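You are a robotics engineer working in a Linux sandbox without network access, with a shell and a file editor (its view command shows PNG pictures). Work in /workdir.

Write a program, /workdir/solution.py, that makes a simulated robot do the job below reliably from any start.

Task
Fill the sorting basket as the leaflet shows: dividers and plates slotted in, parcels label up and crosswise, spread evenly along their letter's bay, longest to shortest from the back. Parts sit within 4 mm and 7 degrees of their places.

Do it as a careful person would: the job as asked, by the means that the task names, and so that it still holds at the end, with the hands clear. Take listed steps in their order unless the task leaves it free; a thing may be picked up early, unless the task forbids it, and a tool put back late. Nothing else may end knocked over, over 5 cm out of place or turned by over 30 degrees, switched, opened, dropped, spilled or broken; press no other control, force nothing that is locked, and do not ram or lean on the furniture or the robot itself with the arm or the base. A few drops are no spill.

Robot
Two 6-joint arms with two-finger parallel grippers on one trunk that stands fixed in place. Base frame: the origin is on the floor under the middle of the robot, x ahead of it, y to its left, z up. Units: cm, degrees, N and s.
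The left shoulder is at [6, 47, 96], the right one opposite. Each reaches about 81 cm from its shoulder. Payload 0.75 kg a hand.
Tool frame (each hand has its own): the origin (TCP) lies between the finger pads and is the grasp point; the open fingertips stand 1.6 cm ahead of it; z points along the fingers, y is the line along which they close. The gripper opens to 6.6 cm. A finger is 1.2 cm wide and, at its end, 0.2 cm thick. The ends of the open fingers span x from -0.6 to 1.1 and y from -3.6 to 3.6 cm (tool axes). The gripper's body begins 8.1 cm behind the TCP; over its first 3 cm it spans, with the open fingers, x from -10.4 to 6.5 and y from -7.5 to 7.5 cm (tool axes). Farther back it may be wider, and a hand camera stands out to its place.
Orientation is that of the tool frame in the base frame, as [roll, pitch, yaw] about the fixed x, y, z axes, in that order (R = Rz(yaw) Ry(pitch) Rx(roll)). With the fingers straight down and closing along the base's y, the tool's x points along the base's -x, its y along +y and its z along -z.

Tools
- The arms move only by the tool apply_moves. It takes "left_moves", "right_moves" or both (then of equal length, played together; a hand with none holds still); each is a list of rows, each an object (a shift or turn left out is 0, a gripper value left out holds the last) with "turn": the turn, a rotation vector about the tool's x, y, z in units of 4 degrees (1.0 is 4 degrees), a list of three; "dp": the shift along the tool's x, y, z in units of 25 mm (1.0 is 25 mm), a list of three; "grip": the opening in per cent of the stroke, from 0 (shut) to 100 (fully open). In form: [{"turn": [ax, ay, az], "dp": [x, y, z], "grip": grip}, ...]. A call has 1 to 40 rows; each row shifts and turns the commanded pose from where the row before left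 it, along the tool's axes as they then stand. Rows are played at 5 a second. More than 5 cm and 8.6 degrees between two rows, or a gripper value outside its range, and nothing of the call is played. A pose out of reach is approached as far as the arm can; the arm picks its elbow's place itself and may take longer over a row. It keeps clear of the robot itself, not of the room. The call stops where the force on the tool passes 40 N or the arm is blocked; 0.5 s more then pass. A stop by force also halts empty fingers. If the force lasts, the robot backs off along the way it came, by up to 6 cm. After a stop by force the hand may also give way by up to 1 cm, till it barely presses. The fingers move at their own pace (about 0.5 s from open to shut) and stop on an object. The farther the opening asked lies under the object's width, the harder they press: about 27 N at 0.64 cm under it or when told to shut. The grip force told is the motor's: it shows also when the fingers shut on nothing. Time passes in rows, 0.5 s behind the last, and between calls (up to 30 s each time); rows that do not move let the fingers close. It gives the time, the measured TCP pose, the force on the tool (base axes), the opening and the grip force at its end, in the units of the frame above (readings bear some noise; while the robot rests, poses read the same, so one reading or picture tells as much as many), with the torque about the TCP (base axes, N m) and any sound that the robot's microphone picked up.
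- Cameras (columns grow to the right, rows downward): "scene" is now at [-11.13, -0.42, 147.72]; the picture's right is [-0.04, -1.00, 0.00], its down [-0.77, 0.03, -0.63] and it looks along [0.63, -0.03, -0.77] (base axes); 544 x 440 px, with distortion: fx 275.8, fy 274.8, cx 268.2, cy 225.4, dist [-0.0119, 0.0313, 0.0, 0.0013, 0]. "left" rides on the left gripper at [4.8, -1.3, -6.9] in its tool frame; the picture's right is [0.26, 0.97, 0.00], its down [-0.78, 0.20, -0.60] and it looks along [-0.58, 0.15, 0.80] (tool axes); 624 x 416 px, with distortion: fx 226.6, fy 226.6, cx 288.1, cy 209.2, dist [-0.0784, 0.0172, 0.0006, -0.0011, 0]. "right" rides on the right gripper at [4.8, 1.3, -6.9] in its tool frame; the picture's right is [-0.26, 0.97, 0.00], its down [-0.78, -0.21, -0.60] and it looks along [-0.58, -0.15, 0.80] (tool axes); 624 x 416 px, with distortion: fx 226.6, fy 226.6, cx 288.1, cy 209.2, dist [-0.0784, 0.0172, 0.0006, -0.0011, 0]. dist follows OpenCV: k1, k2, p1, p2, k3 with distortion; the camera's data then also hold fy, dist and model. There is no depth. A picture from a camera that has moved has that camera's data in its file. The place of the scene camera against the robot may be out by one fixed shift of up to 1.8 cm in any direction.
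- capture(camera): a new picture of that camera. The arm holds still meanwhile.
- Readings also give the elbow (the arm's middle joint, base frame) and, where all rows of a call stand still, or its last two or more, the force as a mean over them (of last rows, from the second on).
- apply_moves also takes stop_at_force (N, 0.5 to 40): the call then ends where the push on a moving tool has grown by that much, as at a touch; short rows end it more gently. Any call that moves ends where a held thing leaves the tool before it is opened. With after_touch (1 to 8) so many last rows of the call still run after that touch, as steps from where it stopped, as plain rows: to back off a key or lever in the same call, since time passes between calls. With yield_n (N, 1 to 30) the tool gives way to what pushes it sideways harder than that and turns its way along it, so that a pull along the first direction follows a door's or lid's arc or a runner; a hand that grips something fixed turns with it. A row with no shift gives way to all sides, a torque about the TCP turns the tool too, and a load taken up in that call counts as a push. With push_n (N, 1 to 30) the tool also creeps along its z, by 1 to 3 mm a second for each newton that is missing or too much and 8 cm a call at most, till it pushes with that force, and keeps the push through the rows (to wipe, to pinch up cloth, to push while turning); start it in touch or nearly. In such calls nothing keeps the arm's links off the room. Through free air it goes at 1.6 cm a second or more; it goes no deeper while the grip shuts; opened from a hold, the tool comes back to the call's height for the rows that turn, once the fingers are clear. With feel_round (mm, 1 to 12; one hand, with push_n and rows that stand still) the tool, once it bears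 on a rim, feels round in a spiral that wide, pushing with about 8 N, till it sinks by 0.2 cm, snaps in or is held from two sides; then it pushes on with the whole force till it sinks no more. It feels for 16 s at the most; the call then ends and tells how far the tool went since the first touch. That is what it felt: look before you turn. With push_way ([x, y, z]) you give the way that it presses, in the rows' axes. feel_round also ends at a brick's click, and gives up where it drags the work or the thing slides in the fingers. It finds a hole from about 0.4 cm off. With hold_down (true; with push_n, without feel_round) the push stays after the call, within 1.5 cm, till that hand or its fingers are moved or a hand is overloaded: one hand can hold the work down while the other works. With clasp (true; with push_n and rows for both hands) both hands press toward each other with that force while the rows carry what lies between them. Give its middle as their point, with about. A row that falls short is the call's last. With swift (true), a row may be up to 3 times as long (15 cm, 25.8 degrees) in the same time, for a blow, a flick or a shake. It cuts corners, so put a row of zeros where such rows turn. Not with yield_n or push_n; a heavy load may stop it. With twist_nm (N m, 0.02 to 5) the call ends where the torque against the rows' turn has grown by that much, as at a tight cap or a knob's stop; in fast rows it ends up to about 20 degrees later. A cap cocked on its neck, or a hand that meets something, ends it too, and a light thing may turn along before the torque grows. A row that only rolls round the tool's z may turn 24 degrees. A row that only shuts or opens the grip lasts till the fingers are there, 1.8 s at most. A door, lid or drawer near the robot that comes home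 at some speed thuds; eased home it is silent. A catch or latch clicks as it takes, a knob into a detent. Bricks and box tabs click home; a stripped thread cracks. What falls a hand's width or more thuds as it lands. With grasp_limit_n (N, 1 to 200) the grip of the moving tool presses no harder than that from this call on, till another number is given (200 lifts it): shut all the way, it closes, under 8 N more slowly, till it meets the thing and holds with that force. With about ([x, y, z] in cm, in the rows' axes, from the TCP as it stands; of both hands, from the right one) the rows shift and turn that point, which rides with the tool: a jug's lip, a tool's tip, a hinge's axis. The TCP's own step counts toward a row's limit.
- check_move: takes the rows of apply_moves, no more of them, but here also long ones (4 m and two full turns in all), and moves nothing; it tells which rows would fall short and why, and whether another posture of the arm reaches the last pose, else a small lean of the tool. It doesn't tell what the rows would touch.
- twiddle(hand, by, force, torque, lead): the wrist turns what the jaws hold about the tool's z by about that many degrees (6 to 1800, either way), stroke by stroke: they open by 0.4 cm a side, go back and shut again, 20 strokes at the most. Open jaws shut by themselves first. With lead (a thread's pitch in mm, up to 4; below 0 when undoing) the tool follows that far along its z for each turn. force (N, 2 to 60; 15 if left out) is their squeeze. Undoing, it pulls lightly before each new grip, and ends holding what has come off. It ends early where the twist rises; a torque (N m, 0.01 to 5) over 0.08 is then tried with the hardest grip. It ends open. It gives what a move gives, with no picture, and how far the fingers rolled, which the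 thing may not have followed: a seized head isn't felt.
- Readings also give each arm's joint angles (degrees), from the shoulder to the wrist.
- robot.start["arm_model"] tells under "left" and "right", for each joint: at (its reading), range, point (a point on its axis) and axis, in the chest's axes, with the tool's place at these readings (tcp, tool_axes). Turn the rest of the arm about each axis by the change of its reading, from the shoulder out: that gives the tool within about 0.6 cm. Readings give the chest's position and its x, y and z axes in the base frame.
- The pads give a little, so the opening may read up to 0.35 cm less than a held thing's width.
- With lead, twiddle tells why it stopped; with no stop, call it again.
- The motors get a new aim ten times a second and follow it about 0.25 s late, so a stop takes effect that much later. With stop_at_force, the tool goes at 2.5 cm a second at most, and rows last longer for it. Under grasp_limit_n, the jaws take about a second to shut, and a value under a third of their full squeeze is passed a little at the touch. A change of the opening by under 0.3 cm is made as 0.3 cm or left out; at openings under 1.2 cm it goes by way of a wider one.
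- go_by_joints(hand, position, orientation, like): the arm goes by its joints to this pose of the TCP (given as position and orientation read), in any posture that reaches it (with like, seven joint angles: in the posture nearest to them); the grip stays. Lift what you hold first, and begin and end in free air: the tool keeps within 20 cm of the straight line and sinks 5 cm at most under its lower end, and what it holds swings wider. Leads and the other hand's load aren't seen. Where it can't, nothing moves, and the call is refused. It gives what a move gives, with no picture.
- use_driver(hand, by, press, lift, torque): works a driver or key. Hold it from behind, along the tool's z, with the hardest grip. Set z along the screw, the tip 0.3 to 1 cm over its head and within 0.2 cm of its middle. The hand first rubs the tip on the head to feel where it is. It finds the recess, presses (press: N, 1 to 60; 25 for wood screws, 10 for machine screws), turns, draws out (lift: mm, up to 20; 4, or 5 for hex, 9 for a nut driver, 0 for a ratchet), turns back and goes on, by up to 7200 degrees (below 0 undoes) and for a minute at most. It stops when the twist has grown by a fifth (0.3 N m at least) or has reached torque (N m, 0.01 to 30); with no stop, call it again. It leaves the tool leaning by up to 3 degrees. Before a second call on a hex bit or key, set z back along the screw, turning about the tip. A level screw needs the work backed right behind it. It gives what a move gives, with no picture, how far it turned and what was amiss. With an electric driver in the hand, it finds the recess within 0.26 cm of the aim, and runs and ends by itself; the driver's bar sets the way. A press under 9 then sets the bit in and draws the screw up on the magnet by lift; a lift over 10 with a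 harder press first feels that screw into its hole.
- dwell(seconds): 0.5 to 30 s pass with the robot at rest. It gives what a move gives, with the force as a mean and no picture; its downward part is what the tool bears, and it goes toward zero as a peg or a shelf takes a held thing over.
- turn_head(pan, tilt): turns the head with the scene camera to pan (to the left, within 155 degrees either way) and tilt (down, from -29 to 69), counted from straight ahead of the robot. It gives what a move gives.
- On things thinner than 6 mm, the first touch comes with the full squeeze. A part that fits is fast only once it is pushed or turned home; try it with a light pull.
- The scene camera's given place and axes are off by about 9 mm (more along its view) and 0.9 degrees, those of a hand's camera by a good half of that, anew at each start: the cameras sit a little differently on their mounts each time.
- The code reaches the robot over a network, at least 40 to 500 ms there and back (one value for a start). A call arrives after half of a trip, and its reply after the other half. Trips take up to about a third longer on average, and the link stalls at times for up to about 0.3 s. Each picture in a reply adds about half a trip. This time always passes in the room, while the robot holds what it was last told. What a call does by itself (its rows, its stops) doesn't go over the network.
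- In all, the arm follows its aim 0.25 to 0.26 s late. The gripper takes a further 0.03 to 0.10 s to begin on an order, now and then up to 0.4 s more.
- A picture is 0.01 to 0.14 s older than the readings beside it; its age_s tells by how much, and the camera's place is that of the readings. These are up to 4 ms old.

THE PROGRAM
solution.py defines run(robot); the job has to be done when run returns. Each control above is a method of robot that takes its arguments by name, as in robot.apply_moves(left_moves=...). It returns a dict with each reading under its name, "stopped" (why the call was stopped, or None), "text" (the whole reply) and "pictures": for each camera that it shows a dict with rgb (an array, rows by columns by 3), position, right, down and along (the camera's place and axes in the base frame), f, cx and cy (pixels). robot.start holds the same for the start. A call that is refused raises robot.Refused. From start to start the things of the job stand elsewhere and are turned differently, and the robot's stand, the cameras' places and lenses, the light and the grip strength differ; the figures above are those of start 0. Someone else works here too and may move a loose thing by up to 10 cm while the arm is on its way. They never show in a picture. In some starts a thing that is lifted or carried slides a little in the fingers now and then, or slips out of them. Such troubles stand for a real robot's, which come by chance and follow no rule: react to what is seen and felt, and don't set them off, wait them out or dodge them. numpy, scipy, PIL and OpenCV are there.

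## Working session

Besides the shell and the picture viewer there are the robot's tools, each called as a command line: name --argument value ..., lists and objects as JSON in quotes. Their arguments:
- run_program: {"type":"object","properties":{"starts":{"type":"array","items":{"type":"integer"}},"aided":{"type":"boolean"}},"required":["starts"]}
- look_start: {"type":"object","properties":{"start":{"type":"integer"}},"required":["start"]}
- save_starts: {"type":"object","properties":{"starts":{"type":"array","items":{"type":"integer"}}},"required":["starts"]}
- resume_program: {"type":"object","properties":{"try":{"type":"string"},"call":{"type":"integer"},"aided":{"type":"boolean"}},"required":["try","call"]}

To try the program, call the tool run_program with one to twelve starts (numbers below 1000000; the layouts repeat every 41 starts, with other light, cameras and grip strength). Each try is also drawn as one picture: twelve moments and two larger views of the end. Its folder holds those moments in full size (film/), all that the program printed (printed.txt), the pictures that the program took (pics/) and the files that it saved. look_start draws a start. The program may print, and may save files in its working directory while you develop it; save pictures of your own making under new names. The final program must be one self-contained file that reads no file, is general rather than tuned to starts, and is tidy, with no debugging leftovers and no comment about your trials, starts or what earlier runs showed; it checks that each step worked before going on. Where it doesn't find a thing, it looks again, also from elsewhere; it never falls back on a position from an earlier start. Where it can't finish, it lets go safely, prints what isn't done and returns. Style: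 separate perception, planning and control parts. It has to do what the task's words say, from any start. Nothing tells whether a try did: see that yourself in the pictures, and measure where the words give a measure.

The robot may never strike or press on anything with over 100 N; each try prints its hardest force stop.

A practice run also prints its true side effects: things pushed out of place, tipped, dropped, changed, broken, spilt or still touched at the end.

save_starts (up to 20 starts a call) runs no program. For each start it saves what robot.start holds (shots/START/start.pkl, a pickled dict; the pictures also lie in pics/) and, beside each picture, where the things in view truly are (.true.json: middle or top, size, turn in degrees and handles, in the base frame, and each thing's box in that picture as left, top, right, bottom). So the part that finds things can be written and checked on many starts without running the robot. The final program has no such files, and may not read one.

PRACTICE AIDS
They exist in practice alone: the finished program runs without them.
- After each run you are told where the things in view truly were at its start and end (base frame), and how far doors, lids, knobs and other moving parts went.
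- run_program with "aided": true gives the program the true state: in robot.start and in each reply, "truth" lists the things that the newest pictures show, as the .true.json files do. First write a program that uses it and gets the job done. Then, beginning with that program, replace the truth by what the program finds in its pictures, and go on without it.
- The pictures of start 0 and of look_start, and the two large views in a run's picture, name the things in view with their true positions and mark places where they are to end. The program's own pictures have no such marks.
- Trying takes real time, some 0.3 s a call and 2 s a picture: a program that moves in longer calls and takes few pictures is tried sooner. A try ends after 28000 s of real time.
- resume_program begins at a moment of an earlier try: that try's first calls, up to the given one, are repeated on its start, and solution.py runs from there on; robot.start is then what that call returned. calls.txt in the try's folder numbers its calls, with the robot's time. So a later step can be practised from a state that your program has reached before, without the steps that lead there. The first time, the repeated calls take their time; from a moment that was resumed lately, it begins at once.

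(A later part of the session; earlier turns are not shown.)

```bash
cd /workdir && cat src/64_handling.py src/70_job.py
```

```text
# ======================================================================================================================
# Control: taking, passing, placing and inserting parts
# ======================================================================================================================

SQUEEZE = {"parcel": 15.0, "plate": 200.0, "divider": 200.0}
LIGHT_SQUEEZE = 6.0
SLOT_DEPTH = {"parcel": 0.0, "plate": POCKET_TOP - POCKET_FLOOR, "divider": RIB_TOP}
AS_PLANNED = (0.4, 5.0)  # how far things may lie from where a plan has them


def centred(grip):
    """The grip after the fingers have squared the part up and pushed it to their middle."""
    axis = np.argmax(abs(grip[:3, 1]))
    closing = np.eye(3)[axis] * np.sign(grip[axis, 1])
    rotation = Rotation.from_rotvec(np.cross(grip[:3, 1], closing)).as_matrix() @ grip[:3, :3]
    return make_pose(rotation, apply(grip, [PAD])[0] * (closing == 0) - rotation @ PAD)


class Handler:
    """Carries out the steps of a plan. A step ends early where a look shows that the plan no longer holds."""

    def __init__(self, rig, eyes):
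        self.rig, self.eyes, self.world = rig, eyes, rig.world
        self.drag_lead = collections.defaultdict(shift)  # how far beyond its place each parcel has to be dragged

    def _spans(self, hand, width):
        return max(width - 0.45, 0.1) < self.rig.arms[hand].opening < width + 0.25

    def _check_hold(self, hand):
        held = self.rig.held[hand]
        if not self._spans(hand, held.width):
            raise Trouble(f"the {held.part.name} has slipped out of the fingers")

    def _shut_on(self, hand, held):
        self.rig.arms[hand].grip(0, SQUEEZE[held.part.kind])
        self.rig.held[hand] = held if self._spans(hand, held.width) else None
        return self.rig.held[hand] is not None

    def _withdraw(self, reach):
        arm = self.rig.arms[reach.hand]
        self.rig.held[reach.hand] = None
        arm.grip(reach.opening)
        arm.through(way_up(arm.tool, reach.lift)[1:])

    def _straddle(self, part, reach):
        """Brings the open fingers round a part. Gives the tool's aim, or None if the part is not as planned."""
        rig, hand, arm = self.rig, reach.hand, self.rig.arms[reach.hand]
        rig.open(hand)
        rig.go(hand, way_up(reach.tool, reach.lift)[-1])
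        if not self.eyes.confirm(part, hand) or not alike(self.world.poses[part], reach.pose, *AS_PLANNED):
            return None
        way = way_up(self.world.poses[part] @ inverse(reach.pose) @ reach.tool, reach.lift)
        rig.open(hand, reach.opening)
        arm.through(way[-2:2:-1], 2.5)
        arm.settle(way[3], (0.25, 0.25, 0.4, 2, 2, 2), tries=3)
        arm.through(way[2::-1], 1.5)
        arm.settle(way[0], (0.2, 0.2, 0.15, 1.5, 1.5, 1.0), tries=3)
        return way[0]

    def _leave(self, part, reach, pose):
        """Lets go of a part at a pose, and measures where it has come to rest."""
        self.world.poses[part] = pose
        self._withdraw(reach)
        self.rig.open(reach.hand)
        self.eyes.measure(part, self.eyes.picture(reach.hand))

    def pick(self, part, reach):
        if self._straddle(part, reach) is None:
            return
        arm, origin = self.rig.arms[reach.hand], self.world.poses[part]
        held = Held(part, centred(inverse(origin) @ arm.tool), reach.width, origin)
        self.world.forget(part)
        if not self._shut_on(reach.hand, held):
            self._withdraw(reach)
            raise Trouble(f"the fingers missed the {part.name}")
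        way = way_up(arm.tool, reach.lift, part)
        if not arm.draw_up(min(SLOT_DEPTH[part.kind], reach.lift - 2)):
            self._leave(part, reach, origin)
            raise Trouble(f"the {part.name} sticks")
        arm.through(way[way[:, 2, 3] > arm.tool[2, 3] + 0.3], 1.5)

    def drag(self, part, reach):
        """Takes light hold of a parcel that lies near its place, and drags it there."""
        world, arm, aim = self.world, self.rig.arms[reach.hand], self._straddle(part, reach)
        if aim is None:
            return
        grip = inverse(world.poses[part]) @ aim
        along = (inverse(aim) @ arm.tool)[:3, 3] * [1, 0, 1]
        goal = self.drag_lead[part] @ world.target(part) @ grip @ shift(*along)
        arm.grip(0, LIGHT_SQUEEZE)
        arm.line(goal, 0.7, free=False)
        arm.settle(goal, (0.07, 0.07, 0.2, 2, 2, 1.2), inverse(grip)[:3, 3], free=False)
        self._leave(part, reach, world.target(part))
        if world.in_place(part, 0.7, 10.0):
            self.drag_lead[part] = shift(*0.7 * (world.target(part) - world.poses[part])[:2, 3]) @ self.drag_lead[part]

    def put(self, reach):
        """Sets the held part down or slots it in, and measures where it has come to rest."""
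        rig, world, hand, arm = self.rig, self.world, reach.hand, self.rig.arms[reach.hand]
        held, basket, inside = rig.held[hand], world.basket, world.in_basket(reach.pose)
        part = held.part

        def look(looker):
            """Gives the part's place and the tool's pose for it, as they now are."""
            self._check_hold(hand)
            view = self.eyes.check_grip(hand, looker)
            if inside:
                self.eyes.track_basket(view)
            moved = world.basket @ inverse(basket) if inside else np.eye(4)
            return moved @ reach.pose, moved @ reach.tool @ inverse(reach.grip) @ held.final_grip

        rig.go(hand, way_up(reach.tool, reach.lift, part)[-1])
        pose, tool = look(hand)
        if not alike(tool, reach.tool, *AS_PLANNED):
            return
        way, above = way_up(tool, reach.lift, part), shift(z=SLOT_DEPTH[part.kind] + 0.8) @ tool
        arm.through([*way[way[:, 2, 3] > above[2, 3] + 1][-2::-1], above])
        middle = inverse(held.grip)[:3, 3]
        arm.settle(above, (0.2, 0.2, 0.3, 2, 2, 2), middle, tries=3)
        if part.kind == "parcel":
            pose, tool = look(hand)
            arm.line(shift(z=0.12) @ tool, 1.0)
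            arm.settle(shift(z=0.12) @ tool, (0.1, 0.1, 0.12, 2, 2, 1.5), middle)
        else:
            looker = other(hand) if part.kind == "plate" and self.eyes.watch(hand) else hand
            pose = self._insert(reach, looker, look)
            rig.park(other(hand))
        self._leave(part, reach, pose)

    def _insert(self, reach, looker, look):
        """Dips the held part at the likeliest places of its slot until it goes in. Gives the slot's pose."""
        arm, held = self.rig.arms[reach.hand], self.rig.held[reach.hand]
        search, depth = SlotSearch(held.part), SLOT_DEPTH[held.part.kind]
        for _ in range(12):
            seat, tool = look(looker)
            if not alike(tool, reach.tool, 1.0, 7.0):
                raise Trouble(f"the {held.part.name} has turned in the fingers")
            aim = seat @ search.best_guess()
            tool, to_foot = aim @ held.final_grip, inverse(held.grip) @ search.foot
            entry = shift(*(aim @ search.foot - tool @ to_foot)[:3, 3]) @ tool
            arm.line(shift(z=depth + 0.5) @ entry, 1.0, free=False)
            arm.settle(shift(z=depth + 0.5) @ entry, (0.08, 0.08, 0.2, 0.8, 0.8, 0.5), to_foot[:3, 3], tries=5)
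            arm.line(shift(z=depth - 0.2) @ entry, 0.7, free=False)
            met = inverse(seat) @ arm.tool @ to_foot
            arm.line(shift(z=depth - 0.85) @ entry, 0.7, free=False)
            if (arm.tool - entry)[2, 3] < depth - 0.45:
                arm.line(shift(z=-0.25) @ tool, 0.8, free=False)
                if (arm.tool - tool)[2, 3] < 0.25 * depth and self._is_seated(reach.hand, looker, seat):
                    return seat
            search.failed_at(met)
            arm.line(shift(z=depth + 0.7) @ entry, 1.0, free=False)
        raise Trouble(f"the {held.part.name} does not go in")

    def _is_seated(self, hand, looker, seat):
        """Whether a part that has gone down is in its slot, rather than beside it."""
        arm, held = self.rig.arms[hand], self.rig.held[hand]
        arm.relax()
        if looker == hand:
            return True
        pose = self.eyes.held_pose(self.eyes.picture(looker), hand, lowest=seat[2, 3] - 0.8)
        pose = arm.tool @ inverse(held.final_grip) if pose is None else pose
        return (abs(apply(inverse(seat) @ pose, [(0, 0, -1.2)])[0, :2]) < 0.42).all()

    def hand_over(self, giver, step):
        rig, taker, held = self.rig, step.hand, self.rig.held[giver]
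        arm, planned = rig.arms[taker], held.grip
        rig.go(giver, step.pose @ held.grip)
        rig.open(taker)
        rig.route(taker, solve_joints(taker, step.pose @ step.grip @ shift(z=-HANDOVER_BACK)))
        self._check_hold(giver)
        self.eyes.check_grip(giver)
        self.eyes.check_grip(giver, looker=taker)
        if not alike(held.grip, planned, *AS_PLANNED):
            return
        pose, leaver = rig.arms[giver].tool @ inverse(held.grip), taker
        tool = pose @ step.grip
        rig.open(taker, min(step.width + 2 * HANDOVER_GAP, FULL_OPENING))
        try:
            arm.line(tool @ shift(z=-3.0), 2.0)
            arm.settle(tool @ shift(z=-3.0), (0.2, 0.2, 0.2, 2, 2, 2), tries=3)
            arm.line(tool, 1.2)
            arm.settle(tool, (0.15, 0.15, 0.15, 2, 2, 2), tries=3)
            if not self._shut_on(taker, Held(held.part, centred(inverse(pose) @ arm.tool), step.width, held.origin)):
                raise Trouble(f"the {taker} hand missed the {held.part.name}")
            leaver = giver
        finally:
            rig.held[leaver] = None
            rig.arms[leaver].grip((held if leaver == giver else step).width + 2 * HANDOVER_GAP)
            rig.arms[leaver].line(rig.arms[leaver].tool @ shift(z=-HANDOVER_BACK), 2.0)

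    def slide_basket(self, goal, tolerance):
        """Slides the basket by its front rim until it is within a length and an angle of the goal."""
        rig, world, before = self.rig, self.world, self.world.basket
        grips = {hand: rim_grip(hand, before, goal) for hand in HANDS}
        rig.park(*HANDS)
        for hand, grip in grips.items():
            rig.open(hand, 4.5)
            rig.route(hand, solve_joints(hand, before @ grip @ shift(z=-RIM_BACK)))
            self.eyes.track_basket(self.eyes.picture(hand))
        if not alike(world.basket, before, 1.0, 3.0):
            raise Trouble("the basket has moved")
        with contextlib.ExitStack() as afterwards:
            for hand, arm in rig.arms.items():
                arm.line(world.basket @ grips[hand])
                afterwards.callback(self._leave_rim, hand)
                arm.settle(world.basket @ grips[hand], (0.15, 0.15, 0.15, 2, 2, 1))
            for arm in rig.arms.values():
                arm.grip(0)
                afterwards.callback(arm.relax)
                if abs(arm.opening - RIM_WIDTH) > 0.6:
                    raise Trouble("the fingers missed the basket's rim")
            self._steer_basket(goal, tolerance)
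        self.eyes.relocate_basket()

    def _steer_basket(self, goal, tolerance):
        """Moves the held basket in ever shorter stretches, for friction lets it be steered only while it slides."""
        world, arms = self.world, self.rig.arms.values()
        ahead = goal[:2, 0] * np.sign((goal - world.basket)[:2, 3] @ goal[:2, 0] + 1e-9)
        for _ in range(14):
            if alike(world.basket, goal, *tolerance):
                return
            left = max((goal - world.basket)[:2, 3] @ ahead, 0.0)
            motions = blend(world.basket, shift(*-ahead * min(0.3 * left, 3.0)) @ goal, 0.5) @ inverse(world.basket)
            before = [arm.tool for arm in arms]
            play(self.rig.robot, {arm: arm.commands_under_load(motions) for arm in arms})
            world.move_basket(carried_along(world.basket, before, [arm.tool for arm in arms]))
            self.eyes.track_basket_by_both()

    def _leave_rim(self, hand):
        arm = self.rig.arms[hand]
        arm.grip(4.5)
        arm.line(arm.tool @ shift(z=-RIM_BACK))
        self.rig.open(hand)

    def back_off(self):
        """After trouble: notes a part that is no longer held, and lifts the hands clear of what is round them."""
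        rig = self.rig
        for hand, arm in rig.arms.items():
            held, arm.slack = rig.held[hand], Slack(hand)
            if held:
                arm.grip(0, SQUEEZE[held.part.kind])
                if not self._spans(hand, held.width):
                    self.world.last_seen[held.part] = (arm.tool @ inverse(held.grip))[:3, 3]
                    rig.held[hand] = held = None
            if Obstacles(self.world).clearance(apply(arm.tool, rig.points(hand))) < 2.2 or arm.tool[2, 3] < 84:
                arm.through(way_up(arm.tool, 10.0, held and held.part)[1:], 1.5)
            if not held:
                rig.open(hand)

    def lay_down(self, hand):
        """Lowers the held part to whatever is under it, and lets go."""
        arm, held = self.rig.arms[hand], self.rig.held[hand]
        points = apply(arm.tool, self.rig.points(hand))
        room = (points[:, 2] - Relief(self.world).at(points)).min()
        with contextlib.suppress(Trouble):
            arm.line(shift(z=-room) @ arm.tool, 1.0, free=False, stop_at_force=12)
        self.world.last_seen[held.part] = arm.tool[:3, 3]
        self._withdraw(Reach(hand, None, held.grip, held.width, arm.tool, held.width + 1.5, 10.0))


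# ======================================================================================================================
# The job
# ======================================================================================================================

class NoWay(Exception):
    """A part is not to be found, or cannot be brought to its place."""


class Job:
    """Does the leaflet's steps in their order, and tries again where something goes wrong."""

    WELL_PLACED, PLACED = (0.2, 3.5), (0.31, 5.5)
    MOST_STEPS, MOST_TROUBLES = 24, 5  # for one part at a time

    def __init__(self, robot):
        self.mishaps = (Trouble, robot.Refused, ValueError, cv2.error)
        self.rig = Rig(robot)
        self.eyes = Eyes(self.rig)
        self.world = self.handler = None
        self.drags, self.slides = collections.Counter(), collections.Counter()

    def attempt(self, action, *arguments):
        """Runs an action, and gets the hands clear if it fails. Tells whether it ran to its end."""
        try:
            action(*arguments)
            return True
        except self.mishaps as mishap:
            print(f"trouble: {mishap}")
        if self.handler:
            with contextlib.suppress(*self.mishaps):
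                self.handler.back_off()
                self.eyes.relocate_basket()
        return False

    def prepare(self):
        if not self.handler:
            self.eyes.find_basket()
            self.world, self.handler = self.rig.world, Handler(self.rig, self.eyes)
        self.eyes.survey()
        for part in PARTS:
            if part not in self.world.poses:
                self.eyes.search(part, self.last_seen(part))

    def last_seen(self, part):
        """Where to begin looking for a part. One that has not been seen yet may be hidden behind the basket."""
        return self.world.last_seen.get(part, (self.world.board @ shift(BOARD_HALF[0]))[:3, 3])

    def bring_basket_near(self):
        """Slides the basket to where the hands reach all of it."""
        places = working_places(self.world)
        if places and not alike(self.world.basket, places[0], 2.5, 6.0):
            self.handler.slide_basket(places[0], (0.6, 1.0))
            self.eyes.study_floor(3, doubt=2.0)

    def return_basket(self):
        if not alike(self.world.basket, self.world.home, 0.25, 0.7):
            self.handler.slide_basket(self.world.home, (0.08, 0.2))

    def is_done(self, part):
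        return self.world.in_place(part, *(self.WELL_PLACED if self.drags[part] < 2 else self.PLACED))

    def step(self, part):
        """Takes the next step toward a part's place."""
        world, hand = self.world, self.rig.holder()
        if hand:
            return self.carry_on(hand)
        if part not in world.poses:
            if not self.eyes.search(part, self.last_seen(part)):
                raise NoWay(f"the {part.name} is not to be found")
            return
        planner = Planner(world, part, world.target(part))
        reach = planner.drag_from(world.poses[part]) if self.drags[part] % 6 < 5 else None
        if reach or world.in_place(part, *self.PLACED):
            self.drags[part] += 1
            return reach and self.handler.drag(part, reach)
        reach, cost = planner.from_rest(world.poses[part])
        if cost > 30 and self.slides[part] < 2:
            cost_there, place = best_working_place(world, part)
            if cost_there < cost - 5 and not alike(place, world.basket, 1.0, 3.0):
                self.slides[part] += 1
                return self.handler.slide_basket(place, (0.3, 1.0))
        if not reach:
            raise NoWay(f"no way to bring the {part.name} to its place")
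        self.handler.pick(part, reach)

    def carry_on(self, hand):
        held = self.rig.held[hand]
        planner = Planner(self.world, held.part, self.world.target(held.part))
        step = planner.from_hand(hand, held.final_grip, held.width)
        if isinstance(step, Handover):
            return self.handler.hand_over(hand, step)
        self.handler.put(step or planner.set_down(hand, held.final_grip, held.width, held.origin))
        self.drags[held.part] = 0

    def set_down(self, hand):
        held = self.rig.held[hand]
        planner = Planner(self.world, held.part, self.world.target(held.part))
        self.handler.put(planner.set_down(hand, held.final_grip, held.width, held.origin))

    def let_go(self):
        for way in (self.set_down, self.set_down, self.set_down, self.handler.lay_down):
            if self.rig.holder():
                self.attempt(way, self.rig.holder())

    def bring(self, part):
        troubles = 0
        try:
            for _ in range(self.MOST_STEPS):
                if not self.is_done(part) and troubles < self.MOST_TROUBLES:
                    troubles += not self.attempt(self.step, part)
        except NoWay as reason:
            print(reason)
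        self.let_go()

    def review(self):
        """Measures all parts once more, and takes a closer look at those that are not in place."""
        view = self.eyes.relocate_basket()
        for part in PARTS:
            if self.world.in_place(part, 1.0, 10.0):
                view = self.eyes.measure(part, view)
            if part in self.world.poses and part in self.undone():
                view = self.eyes.measure(part) or view

    def undone(self):
        return [part for part in PARTS if not (self.world and self.world.in_place(part, *self.PLACED))]

    def fill(self):
        """Goes through the leaflet's steps, and again for what is not in place after that."""
        for _ in range(3):
            for step in (DIVIDERS, PLATES, PARCELS):
                if todo := [part for part in self.undone() if part in step]:
                    self.attempt(self.bring_basket_near)
                for part in todo:
                    self.bring(part)
            self.attempt(self.review)
            if not self.undone():
                return

    def put_basket_back(self):
        """Returns the basket to where it stood. Tells whether all in it has stayed in place."""
        undone, before = self.undone(), self.world.basket
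        for _ in range(3):
            self.attempt(self.return_basket)
        if self.world.basket is not before:
            self.attempt(self.review)
        return set(self.undone()) <= set(undone)

    def run(self):
        if any(self.attempt(self.prepare) for _ in range(3)):
            for _ in range(3):
                self.fill()
                if self.put_basket_back():
                    break
        if self.world:
            self.attempt(self.rig.park, *HANDS)
        undone = ", ".join(part.name for part in self.undone())
        print(f"Not in place: {undone}." if undone else "The basket is filled as the leaflet shows.")


def run(robot):
    Job(robot).run()
```

```bash
cd /workdir && cat src/52_grips.py src/50_routes.py
```

```text
# ======================================================================================================================
# Planning: grips, handovers and the way of a part to its place
# ======================================================================================================================

LEAST_CLEARANCE = 0.24


@dataclass
class Grips:
    """Ways to hold a part: the tool's poses in the part's frame, and what each costs."""
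    poses: np.ndarray
    widths: np.ndarray
    costs: np.ndarray

    @staticmethod
    def only(pose, width):
        return Grips(pose[None], np.array([width]), np.zeros(1))

    def __getitem__(self, index):
        return Grips(self.poses[index], self.widths[index], self.costs[index])

    def charged(self, costs):
        return Grips(self.poses, self.widths, self.costs + costs)

    def possible(self, most=None):
        """The numbers of the cheapest grips that can be used."""
        return np.argsort(self.costs)[:np.isfinite(self.costs).sum()][:most]


@functools.cache
def grips_of(part):
    """All the grips that hold a part by two opposite faces."""
    length, width, height = part.size
    if part.kind == "parcel":
        along = [x for x in (0, 0.7, -0.7, 1.4, -1.4, 2.1, -2.1) if abs(x) < length / 2 - 0.8]
        levels = [z for z in (0, 0.4, -0.4) if abs(z) < height / 2 - 0.45]
        spots = [(1, (x, 0, z), 0.35 * abs(x) + 0.3 * abs(z)) for x in along for z in levels]
        spots += [(2, (x, 0, 0), 1.0 + 0.35 * abs(x)) for x in along]
        spots += [(0, (0, 0, z), 0.5 + 0.3 * abs(z)) for z in levels if length < FULL_OPENING - 1]
    elif part.kind == "divider":
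        spots = [(1, (x, 0, 1.9), 0.03 * x * x) for x in (0, 2, -2, 4, -4, 6, -6, 8, -8)]
    else:
        spots = [(1, (0, 0, 1.3), 0.0)] + [(1, (x, 0, z), 1.5) for x in (-1.0, 1.0) for z in (1.7, 0.7, 0.0)]
        spots += [(0, (0, 0, z), 1.5) for z in (1.5, 0.3)] + [(0, (0, y, -0.6), 12.0) for y in (-0.6, 0.6)]
    closing = {0: turn("z", 90), 1: np.eye(4), 2: turn("x", 90)}
    angle, roll = grid(range(0, 360, 10), (0, 180))
    turns = turn("y", angle) @ turn("z", roll) @ shift(*-PAD)
    grips = Grips(np.concatenate([shift(*spot) @ closing[axis] @ turns for axis, spot, _ in spots]),
                  np.repeat([part.size[axis] for axis, _, _ in spots], len(turns)),
                  np.repeat([cost for _, _, cost in spots], len(turns)))
    body = apply(grips.poses, np.vstack(list(BODY_POINTS.values())))
    return grips[box_distance(body, -part.size / 2, part.size / 2).min(axis=1) > 0.8]


def held_points(part, grip, inset=0.0):
    """Points on the edges of a held part, in the tool frame."""
    return apply(inverse(grip), box_edges(inset - part.size / 2, part.size / 2 - inset, 0.9))


@dataclass
class Reach:
    """How a hand takes a part from a resting pose, or leaves it there."""
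    hand: str
    pose: np.ndarray
    grip: np.ndarray
    width: float
    tool: np.ndarray
    opening: float
    lift: float


def way_up(tool, lift, load=None):
    """Tool poses that lead up from a grip and a little toward the robot. Fingers without a load first draw back."""
    rise = np.linspace(0, lift, 7)[:, None]
    straight = {"parcel": 2.0, "plate": 4.0, "divider": 8.0}[load.kind] if load else 3.0
    back = np.minimum(rise, 0.0 if load else 3.0)
    poses = np.repeat(tool[..., None, :, :], len(rise), axis=-3)
    poses[..., :3, 3] += (rise - back) * [0, 0, 1] - back * poses[..., :3, 2] - (rise - straight).clip(0) * [0.17, 0, 0]
    return poses


class Access:
    """The cheapest way for a hand to use each grip for leaving a part at one resting pose.

    Where the hand has no room to stand square to a parcel, it tips about the parcel's length.
    """

    TIPS, TIP_COST = (0, 7, -7, 13, -13, 19, -19, 25, -25, 30, -30), 0.12
    GAPS = ((1.0, 0.0), (0.45, 0.8))  # between the open fingers and the part, each with its cost
    LEEWAY = 0.0  # how near the parcel itself may come to other things beyond the usual

    def __init__(self, obstacles, hand, part, pose, grips):
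        self.obstacles, self.hand, self.part, self.pose, self.grips = obstacles, hand, part, pose, grips
        self.height = abs(pose[2, :3]) @ part.size
        ring = pose[:3, 3] + np.column_stack(grid((-4, 0, 4), (-4, 0, 4), (0,)))
        top = obstacles.at(np.vstack([ring, apply(pose, box_corners(part.size / 2))]))[:, -1].max()
        self.lift = np.clip(top + 2.0 - (pose[2, 3] - self.height / 2), 6.0, 13.0)
        self.costs = np.full(len(grips.costs), np.inf)
        self.tools, self.openings = pose @ grips.poses, grips.widths.copy()
        usable = (abs(self.tools[:, 2, 1]) < 0.35) & (self.tools[:, 2, 2] < -0.25) & np.isfinite(grips.costs)
        tips = self.TIPS if part.kind == "parcel" else (0,)
        for tip, (gap, gap_cost) in itertools.product(tips, self.GAPS):
            least = self.TIP_COST * abs(tip) + gap_cost
            self._improve(np.nonzero(usable & (self.costs > least + 0.3))[0], tip, gap, least)

    def _tipped(self, index, tip, rise):
        """The tools, raised and then tipped about the part's middle."""
        tools = self.pose @ self.grips.poses[index]
        middle = shift(*self.pose[:3, 3]) @ turn("z", np.degrees(np.arctan2(tools[:, 1, 1], tools[:, 0, 1])))
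        return middle @ turn("y", tip) @ shift(z=rise) @ inverse(middle) @ tools

    def _tools(self, index, tip):
        """A tipped parcel is set on its edge. It sinks back between the opening fingers, and so stays in the middle."""
        sine, cosine = abs(np.sin(np.radians(tip))), np.cos(np.radians(tip))
        rise = (self.grips.widths[index] / 2 - 0.35) * sine - (self.height / 2 - 0.35) * (1 - cosine)
        return self._tipped(index, tip, rise / cosine)

    def _other_ways(self, index, tools, openings):
        """The tool poses, and the points that ride along, of the ways on which the hand holds the part."""
        way = way_up(tools, self.lift, self.part)
        ways = [(way, gripper_points(self.hand, self.grips.widths[index]))]
        if self.part.kind == "parcel":
            ways.append((way[:, 1:], held_points(self.part, self.grips.poses[index], self.LEEWAY)))
        return ways

    def _improve(self, index, tip, gap, least):
        tools, widths = self._tools(index, tip), self.grips.widths[index]
        openings = np.minimum(widths + 2 * gap + self.height * abs(np.sin(np.radians(tip))) / 2, FULL_OPENING)
        empty = way_up(tools, self.lift)
        joints = solve_joints(self.hand, np.concatenate([empty, way_up(tools, self.lift, self.part)], axis=1))
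        lean = np.degrees(np.arccos(np.clip(-(self.pose @ self.grips.poses[index])[:, 2, 2], -1, 1)))
        costs = least + 0.02 * lean + joint_cost(joints)
        good = np.nonzero(costs < self.costs[index])[0]
        good = good[self.obstacles.clearance(apply(tools[good], gripper_points(self.hand, openings[good])))
                    > LEAST_CLEARANCE]
        if not len(good):
            return
        ways = [(empty[good], gripper_points(self.hand, openings[good])),
                *self._other_ways(index[good], tools[good], openings[good])]
        clearance = np.hstack([self.obstacles.clearance(apply(way, points[:, None])) for way, points in ways]).min(1)
        costs[good] += np.where(clearance > LEAST_CLEARANCE, 5.0 * (1.0 - clearance).clip(0) ** 2, np.inf)
        good = good[costs[good] < self.costs[index[good]]]
        self.costs[index[good]], self.tools[index[good]] = costs[good], tools[good]
        self.openings[index[good]] = openings[good]

    def charged(self):
        return self.grips.charged(self.costs)

    def reach(self, number):
        return Reach(self.hand, self.pose, self.grips.poses[number], self.grips.widths[number], self.tools[number],
                     self.openings[number], self.lift)


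class PickAccess(Access):
    """The ways for a hand to take a part up. A parcel may lie against other things."""

    TIPS, TIP_COST, LEEWAY = (0, 7, -7), 0.6, 0.6
    RISE = 0.0  # how far over their grip tipped fingers take hold, if the parcel is high enough

    def _tools(self, index, tip):
        """A parcel stays level between tipped fingers, so both must reach its sides. Else there is no tool pose."""
        tools, widths = self._tipped(index, tip, 0.0), self.grips.widths[index]
        if not tip:
            return tools
        ends = tools @ shift(PAD[0], np.outer((1, -1), widths / 2), FINGERTIP)
        heights = ends[..., 2, 3] - (self.pose[2, 3] - self.height / 2)
        rise = np.minimum(self.height - 0.62 - heights.max(axis=0), self.RISE)
        rise[heights.min(axis=0) + rise < 0.3] = np.nan
        return self._tipped(index, tip, rise / np.cos(np.radians(tip)))


class DragAccess(PickAccess):
    """The ways for a hand to take hold of a parcel, drag it to a target near by, and leave it there."""

    TIPS, TIP_COST, RISE = (0, 7, -7, 10, -10, 13, -13, 16, -16, 19, -19, 25, -25), 0.2, 0.4
    GAPS = Access.GAPS + ((0.15, 3.5),)

    def __init__(self, obstacles, hand, part, pose, target):
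        self.drag = blend(pose, target, 1.0, 12.0) @ inverse(pose)
        grips = grips_of(part)
        super().__init__(obstacles, hand, part, pose, grips[abs(grips.poses[:, 2, 1]) < 0.5])

    def _other_ways(self, index, tools, openings):
        way, widths = self.drag @ tools[:, None], self.grips.widths[index]
        load = held_points(self.part, inverse(self.pose) @ tools, self.LEEWAY)
        return [(way, np.concatenate([gripper_points(self.hand, widths), load], axis=1)),
                (way_up(way[:, -1], self.lift), gripper_points(self.hand, openings))]


def joint_cost(joints):
    """What it costs to go through these postures: more near the ends of the ranges, and infinite beyond them."""
    room = joint_room(joints).min(axis=-1)
    smooth = np.nan_to_num(abs(np.diff(joints, axis=-2)).max(axis=(-1, -2))) < 60
    return np.where((room > 0) & smooth, 1.5 * (1 - room / 14).clip(0) ** 2, np.inf)


@dataclass
class Handover:
    """How the other hand takes a held part over in the air."""
    hand: str  # the hand that takes it
    pose: np.ndarray  # of the part
    grip: np.ndarray
    width: float


HANDOVER_GAP, HANDOVER_BACK = 0.7, 7.0


def hands_apart(giver, given, taken):
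    """How far apart two hands stay while one closes in on a part and the other lets go of it."""
    distance = np.inf
    for hand, mine, theirs in ((giver, given, taken), (other(giver), taken, given)):
        points = gripper_points(other(hand), np.minimum(theirs.widths + HANDOVER_GAP, FULL_OPENING))[:, ::2]
        for back in (0.0, 2.5):
            near = apply(inverse(mine.poses) @ theirs.poses @ shift(z=-back), points)
            widths = mine.widths[:, None]
            distance = np.minimum(distance, gripper_distance(hand, near, widths, widths + 2 * HANDOVER_GAP).min(axis=1))
    return distance


def meeting_pose(obstacles, world, part, giver, given, taken):
    """A pose of the part over the basket at which both hands reach their grips, with its cost."""
    x, y, z, yaw, pitch, roll = grid((-7, 0), (-6, 0, 6), (101, 107), range(0, 360, 30), (-60, -30, 0, 30, 60),
                                     range(0, 360, 30))
    poses = shift(min(world.basket[0, 3], 44) + x, y, z) @ turn("z", yaw) @ turn("y", pitch) @ turn("x", roll)
    tools = {giver: poses @ given, other(giver): poses @ taken}
    ways = {hand: tools[hand][:, None] @ shift(z=[0, -HANDOVER_BACK]) for hand in HANDS}
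    joints = {hand: solve_joints(hand, ways[hand]) for hand in HANDS}
    costs = 0.04 * (z - 101) + 0.01 * abs(y) + sum(joint_cost(joints[hand]) for hand in HANDS)
    for hand in HANDS:
        costs = costs + 0.004 * np.nan_to_num(abs(joints[hand][:, 0, [3, 5]]).sum(axis=1))
        costs[tools[hand][:, 1, 2] * SIDE[hand] > -0.35] = np.inf
    for best in np.argsort(costs)[:min(np.isfinite(costs).sum(), 60)]:
        points = [apply(ways[hand][best], gripper_points(hand, FULL_OPENING)).reshape(-1, 3) for hand in HANDS]
        if obstacles.clearance(np.vstack(points + [apply(poses[best], box_corners(part.size / 2))])) > 2.9:
            return poses[best], costs[best]
    return None, np.inf


@dataclass(order=True)
class Plan:
    cost: float = np.inf
    number: int = 0  # of the grip that it begins with
    step: object = field(default=None, compare=False)  # what to do next with the part in the hand


class Planner:
    """Finds how a part gets to its place: at once, through the other hand, or by way of a rest and a new grip."""

    HANDOVER_COST, REST_COST = 5.0, 6.0

    def __init__(self, world, part, target):
        self.world, self.part, self.target = world, part, target
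        self.obstacles = Obstacles(world, without=part)
        self.grips = grips_of(part)
        self.arrival = functools.cache(lambda hand: self._access(hand, target, self.grips))

    def _access(self, hand, pose, grips):
        return Access(self.obstacles, hand, self.part, pose, grips)

    def _picks(self, hand, pose, grips):
        return PickAccess(self.obstacles, hand, self.part, pose, grips)

    def _leave(self, hand, held, pose, extra=0.0):
        access = self._access(hand, pose, held)
        costs = access.charged().costs + extra
        best = np.argmin(costs)
        return Plan(costs[best], best, access.reach(best))

    def _pass(self, hand, held, wanted, extra=0.0):
        """The best handover from one of the held grips to one of the wanted ones."""
        first, second = grid(held.possible(250), wanted.possible(250))
        given, taken = held.poses[first], wanted.poses[second]
        apart = np.linalg.norm(apply(given, [PAD]) - apply(taken, [PAD]), axis=-1)[:, 0]
        crossed = abs((given[:, :3, 1] * taken[:, :3, 1]).sum(axis=1)) < 0.5
        wrists = np.linalg.norm(apply(given, [(0, 0, -10)]) - apply(taken, [(0, 0, -10)]), axis=-1)[:, 0]
        costs = np.where((crossed | (apart > 1.6)) & (wrists > 14), held.costs[first] + wanted.costs[second], np.inf)
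        order = np.argsort(costs)[:np.isfinite(costs).sum()][:4000]
        plan, tried = Plan(), 0
        for batch in np.array_split(order, len(order) // 300 + 1):
            if not len(batch) or costs[batch[0]] + self.HANDOVER_COST + extra + 1.0 > plan.cost:
                break
            room = hands_apart(hand, held[first[batch]], wanted[second[batch]])
            totals = np.where(room > 0.45, costs[batch] + 4.0 * (1.3 - room).clip(0) ** 2, np.inf)
            for k in np.argsort(totals)[:min(np.isfinite(totals).sum(), 3)]:
                total, pair = totals[k] + self.HANDOVER_COST + extra, batch[k]
                if total + 1.0 < plan.cost and tried < 12:
                    tried += 1
                    pose, cost = meeting_pose(self.obstacles, self.world, self.part, hand, given[pair], taken[pair])
                    if total + cost < plan.cost:
                        step = Handover(other(hand), pose, taken[pair], wanted.widths[second[pair]])
                        plan = Plan(total + cost, first[pair], step)
        return plan

    def _rests(self, hands, lie=np.eye(4)):
        """Free places for the part that these hands may well reach, the roomiest and handiest first."""
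        world, part = self.world, self.part
        if part.kind != "parcel":
            slots = [world.target(each) for each in PARTS if each.kind == part.kind and each is not part]
            return list(filter(world.is_vacant, slots))
        half = abs(lie[:3, :3]) @ part.size / 2
        frames = [world.basket @ shift(x, y) for x in (-4, 0, 4) for y in BAY_Y.values()]
        frames += [world.board @ shift(x, y) for x in range(-12, 13, 3) for y in range(-39, 40, 3) if abs(y) > 25]
        poses = (np.array(frames)[:, None] @ flat_pose(0, 0, half[2], np.arange(0, 360, 90))).reshape(-1, 4, 4)
        outline = box_edges(-half - [0.2, 1.5, 0], half + [0.2, 1.5, 0], 0.6)
        points = apply(poses, outline[outline[:, 2] < 0.01 - half[2]])
        room = ((self.obstacles.at(points) < points[..., 2:] + 0.1).all(axis=1) * Obstacles.MARGINS).max(axis=1)
        spans = np.array([np.linalg.norm(poses[:, :3, 3] - SHOULDER[hand], axis=1) for hand in hands])
        costs = (0.004 * (spans - 45) ** 2).sum(axis=0) - 0.5 * room
        usable = (room > 0) & (spans.max(axis=0) < 72) & (np.linalg.norm((poses - self.target)[:, :3, 3], axis=1) > 1)
        return list(poses[usable][np.argsort(costs[usable])] @ lie)

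    def _relays(self, putter, most):
        """Rests from which a hand can bring the part straight to its place, each with what that costs."""
        for finisher in HANDS:
            arrival = self.arrival(finisher).charged()
            grips = arrival[arrival.possible(60)]
            onward = ((pose, self._picks(finisher, pose, grips).charged().costs.min())
                      for pose in (self._rests({putter, finisher})[:80] if len(grips.costs) else ()))
            yield from itertools.islice((relay for relay in onward if np.isfinite(relay[1])), most)

    def _at_once(self, hand, held):
        return self._leave(hand, held, self.target)

    def _by_pass(self, hand, held):
        return self._pass(hand, held, self.arrival(other(hand)).charged())

    def _by_rest(self, hand, held):
        numbers = held.possible(150)
        plan = min((self._leave(hand, held[numbers], pose, self.REST_COST + onward)
                    for pose, onward in self._relays(hand, 16)), default=Plan())
        return Plan(plan.cost, numbers[plan.number], plan.step)

    def _by_pass_and_rest(self, hand, held):
        plan, putter = Plan(), other(hand)
        for pose, onward in self._relays(putter, 6):
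            if self.REST_COST + onward + self.HANDOVER_COST + 3.0 < plan.cost:
                wanted = self._access(putter, pose, self.grips).charged()
                plan = min(plan, self._pass(hand, held, wanted, self.REST_COST + onward))
        return plan

    def _by_rest_and_more(self, hand, held):
        plan = Plan()
        for pose in self._rests({hand})[:4]:
            option = self._leave(hand, held, pose, self.REST_COST)
            if option.cost < plan.cost:
                holds = {each: self._picks(each, pose, self.grips).charged() for each in HANDS}
                plan = min(plan, Plan(option.cost + self._best(holds, 3)[1].cost, option.number, option.step))
        return plan

    def _best(self, holds, depth=5):
        """The best of the hands that can hold the part, with its plan. A longer way is tried only if it may pay."""
        ways = ((0.0, self._at_once), (10.0, self._by_pass), (18.0, self._by_rest), (26.0, self._by_pass_and_rest),
                (60.0, self._by_rest_and_more))
        best_hand, best = None, Plan()
        for (worth_it, way), (hand, held) in itertools.product(ways[:depth], holds.items()):
            if len(held.possible()) and best.cost > worth_it + held.costs.min():
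                plan = way(hand, held)
                if plan.cost < best.cost:
                    best_hand, best = hand, plan
        return best_hand, best

    def drag_from(self, pose):
        """How to drag a parcel that lies near its place, or None."""
        if self.part.kind != "parcel" or pose[2, 2] < 0.99 or not alike(pose, self.target, 3.5, 40.0):
            return None
        accesses = [DragAccess(self.obstacles, hand, self.part, pose, self.target) for hand in HANDS]
        best = min(accesses, key=lambda access: access.charged().costs.min())
        return next(map(best.reach, best.charged().possible(1)), None)

    def from_rest(self, pose):
        """How to take the part up, and what its whole way costs; that is infinite if there is no way."""
        picks = {hand: self._picks(hand, pose, self.grips) for hand in HANDS}
        hand, plan = self._best({hand: access.charged() for hand, access in picks.items()})
        return hand and picks[hand].reach(plan.number), plan.cost

    def from_hand(self, hand, grip, width):
        """What to do with the part that a hand holds: a Reach, a Handover, or None if there is no way."""
        return self._best({hand: Grips.only(grip, width)})[1].step

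    def set_down(self, hand, grip, width, origin):
        """Any way to be rid of the held part: back to its origin, or to a free place, on any of its faces."""
        lies = [turn("x", angle) for angle in (0, 180, 90, -90)] if self.part.kind == "parcel" else [np.eye(4)]
        for pose in [origin] + [pose for lie in lies for pose in self._rests({hand}, lie)[:24]]:
            plan = self._leave(hand, Grips.only(grip, width), pose)
            if np.isfinite(plan.cost):
                return plan.step
        raise Trouble(f"no place to set the {self.part.name} down")


# ======================================================================================================================
# Planning: obstacles, routes and viewpoints
# ======================================================================================================================

class Obstacles(Relief):
    """Tells how far points are from touching anything. It knows the greatest height within each of its margins."""

    MARGINS = np.array([0.0, 0.25, 0.5, 0.75, 1.0, 1.5, 2.25, 3.0], np.float32)
    GROUND_GRACE = 0.4  # the hand may come this much nearer to the ground than to other things

    def __init__(self, world, without=None):
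        super().__init__(world, without, world.stands, self.GROUND_GRACE)
        self.heights = np.stack([self._widened(margin) for margin in self.MARGINS], axis=-1)
        self.airborne = []  # functions that give the distance of points from something in the air

    def _widened(self, margin):
        steps = np.arange(-margin, margin + 0.01, self.CELL)
        return cv2.dilate(self.heights, (np.hypot(*np.meshgrid(steps, steps)) < margin + 0.05).astype(np.uint8))

    def clearance(self, points):
        """The least clearance of each set of points."""
        gaps = points[..., 2:].astype(np.float32) - self.at(points)
        least = np.minimum(gaps.min(axis=-2), self.MARGINS).max(axis=-1)
        return np.min([least] + [distance(points).min(axis=-1) for distance in self.airborne], axis=0)


def plan_route(obstacles, hand, start, goal, points, margin=2.9):
    """Joint angles that take these points of the tool frame from the start to the goal, over all obstacles."""
    ends = obstacles.clearance(apply(tool_pose(hand, np.array([start, goal])), points))
    best, best_lack = None, np.inf
    raisings = [np.array([0, -by, bend * by, 0, -(bend - 1) * by, 0]) for by in (5, 10, 17, 26) for bend in (0, 0.6)]
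    choices = itertools.product([np.zeros(6)] + raisings, repeat=2)
    for first, last in sorted(choices, key=lambda pair: -pair[0][1] - pair[1][1]):
        corners = np.array([start, *np.clip([start + first, goal + last], JOINT_LOW - 4, JOINT_HIGH + 4), goal])
        along = np.r_[0, np.cumsum(np.linalg.norm(np.diff(corners, axis=0) * JOINT_LEVER, axis=1) + 1e-6)]
        stations = np.linspace(0, along[-1], int(along[-1] / 1.2) + 2)
        path = np.column_stack([np.interp(stations, along, column) for column in corners.T])
        wanted = np.minimum(ends[0] + 0.25 * (stations - 2).clip(0), ends[1] + 0.25 * (stations[::-1] - 2).clip(0))
        clearance = obstacles.clearance(apply(tool_pose(hand, path), points))
        lack = (np.minimum(wanted, margin) - clearance).max() + 10 * (clearance.min() < min(0.2, *ends))
        if lack < best_lack:
            best, best_lack = corners[1:], lack
        if lack < 0.3:
            break
    if best_lack > 2.0:
        raise Trouble(f"no free route for the {hand} arm")
    return best


@dataclass
class Viewpoints:
    joints: np.ndarray
    tilt: np.ndarray
    distance: np.ndarray
    sight: np.ndarray  # the direction from the camera to what it looks at


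def find_viewpoints(obstacles, hand, mount, target, distances, points, lowest=0.0):
    """Postures from which the hand's camera has a free look at a target, past its own fingers."""
    tilt, azimuth, roll, distance = grid((0, 13, 26, 39, 52), range(0, 360, 30), range(0, 360, 30), distances)
    sights = shift(*target) @ turn("z", azimuth) @ turn("y", 180 - tilt) @ turn("z", roll) @ shift(z=-distance)
    tools = sights @ inverse(shift(*mount[:3, 3]) @ turn("y", -14) @ turn("x", -5 * SIDE[hand]))
    joints = solve_joints(hand, tools)
    usable = np.nonzero((joint_room(joints) > 4) & ((tilt > 0) | (azimuth == 0)))[0]
    room = apply(tools[usable], points)
    rays = target - np.linspace(2.5, 20, 24)[:, None] * sights[usable, None, :3, 2]
    usable = usable[(obstacles.clearance(room) > 2.2) & (room[..., 2].min(axis=1, initial=np.inf) > lowest)
                    & (obstacles.clearance(rays) > 0.2)]
    return Viewpoints(joints[usable], tilt[usable], distance[usable], sights[usable, :3, 2])


def travel(joints, start):
    return np.linalg.norm((joints - start) * JOINT_LEVER, axis=-1)
```

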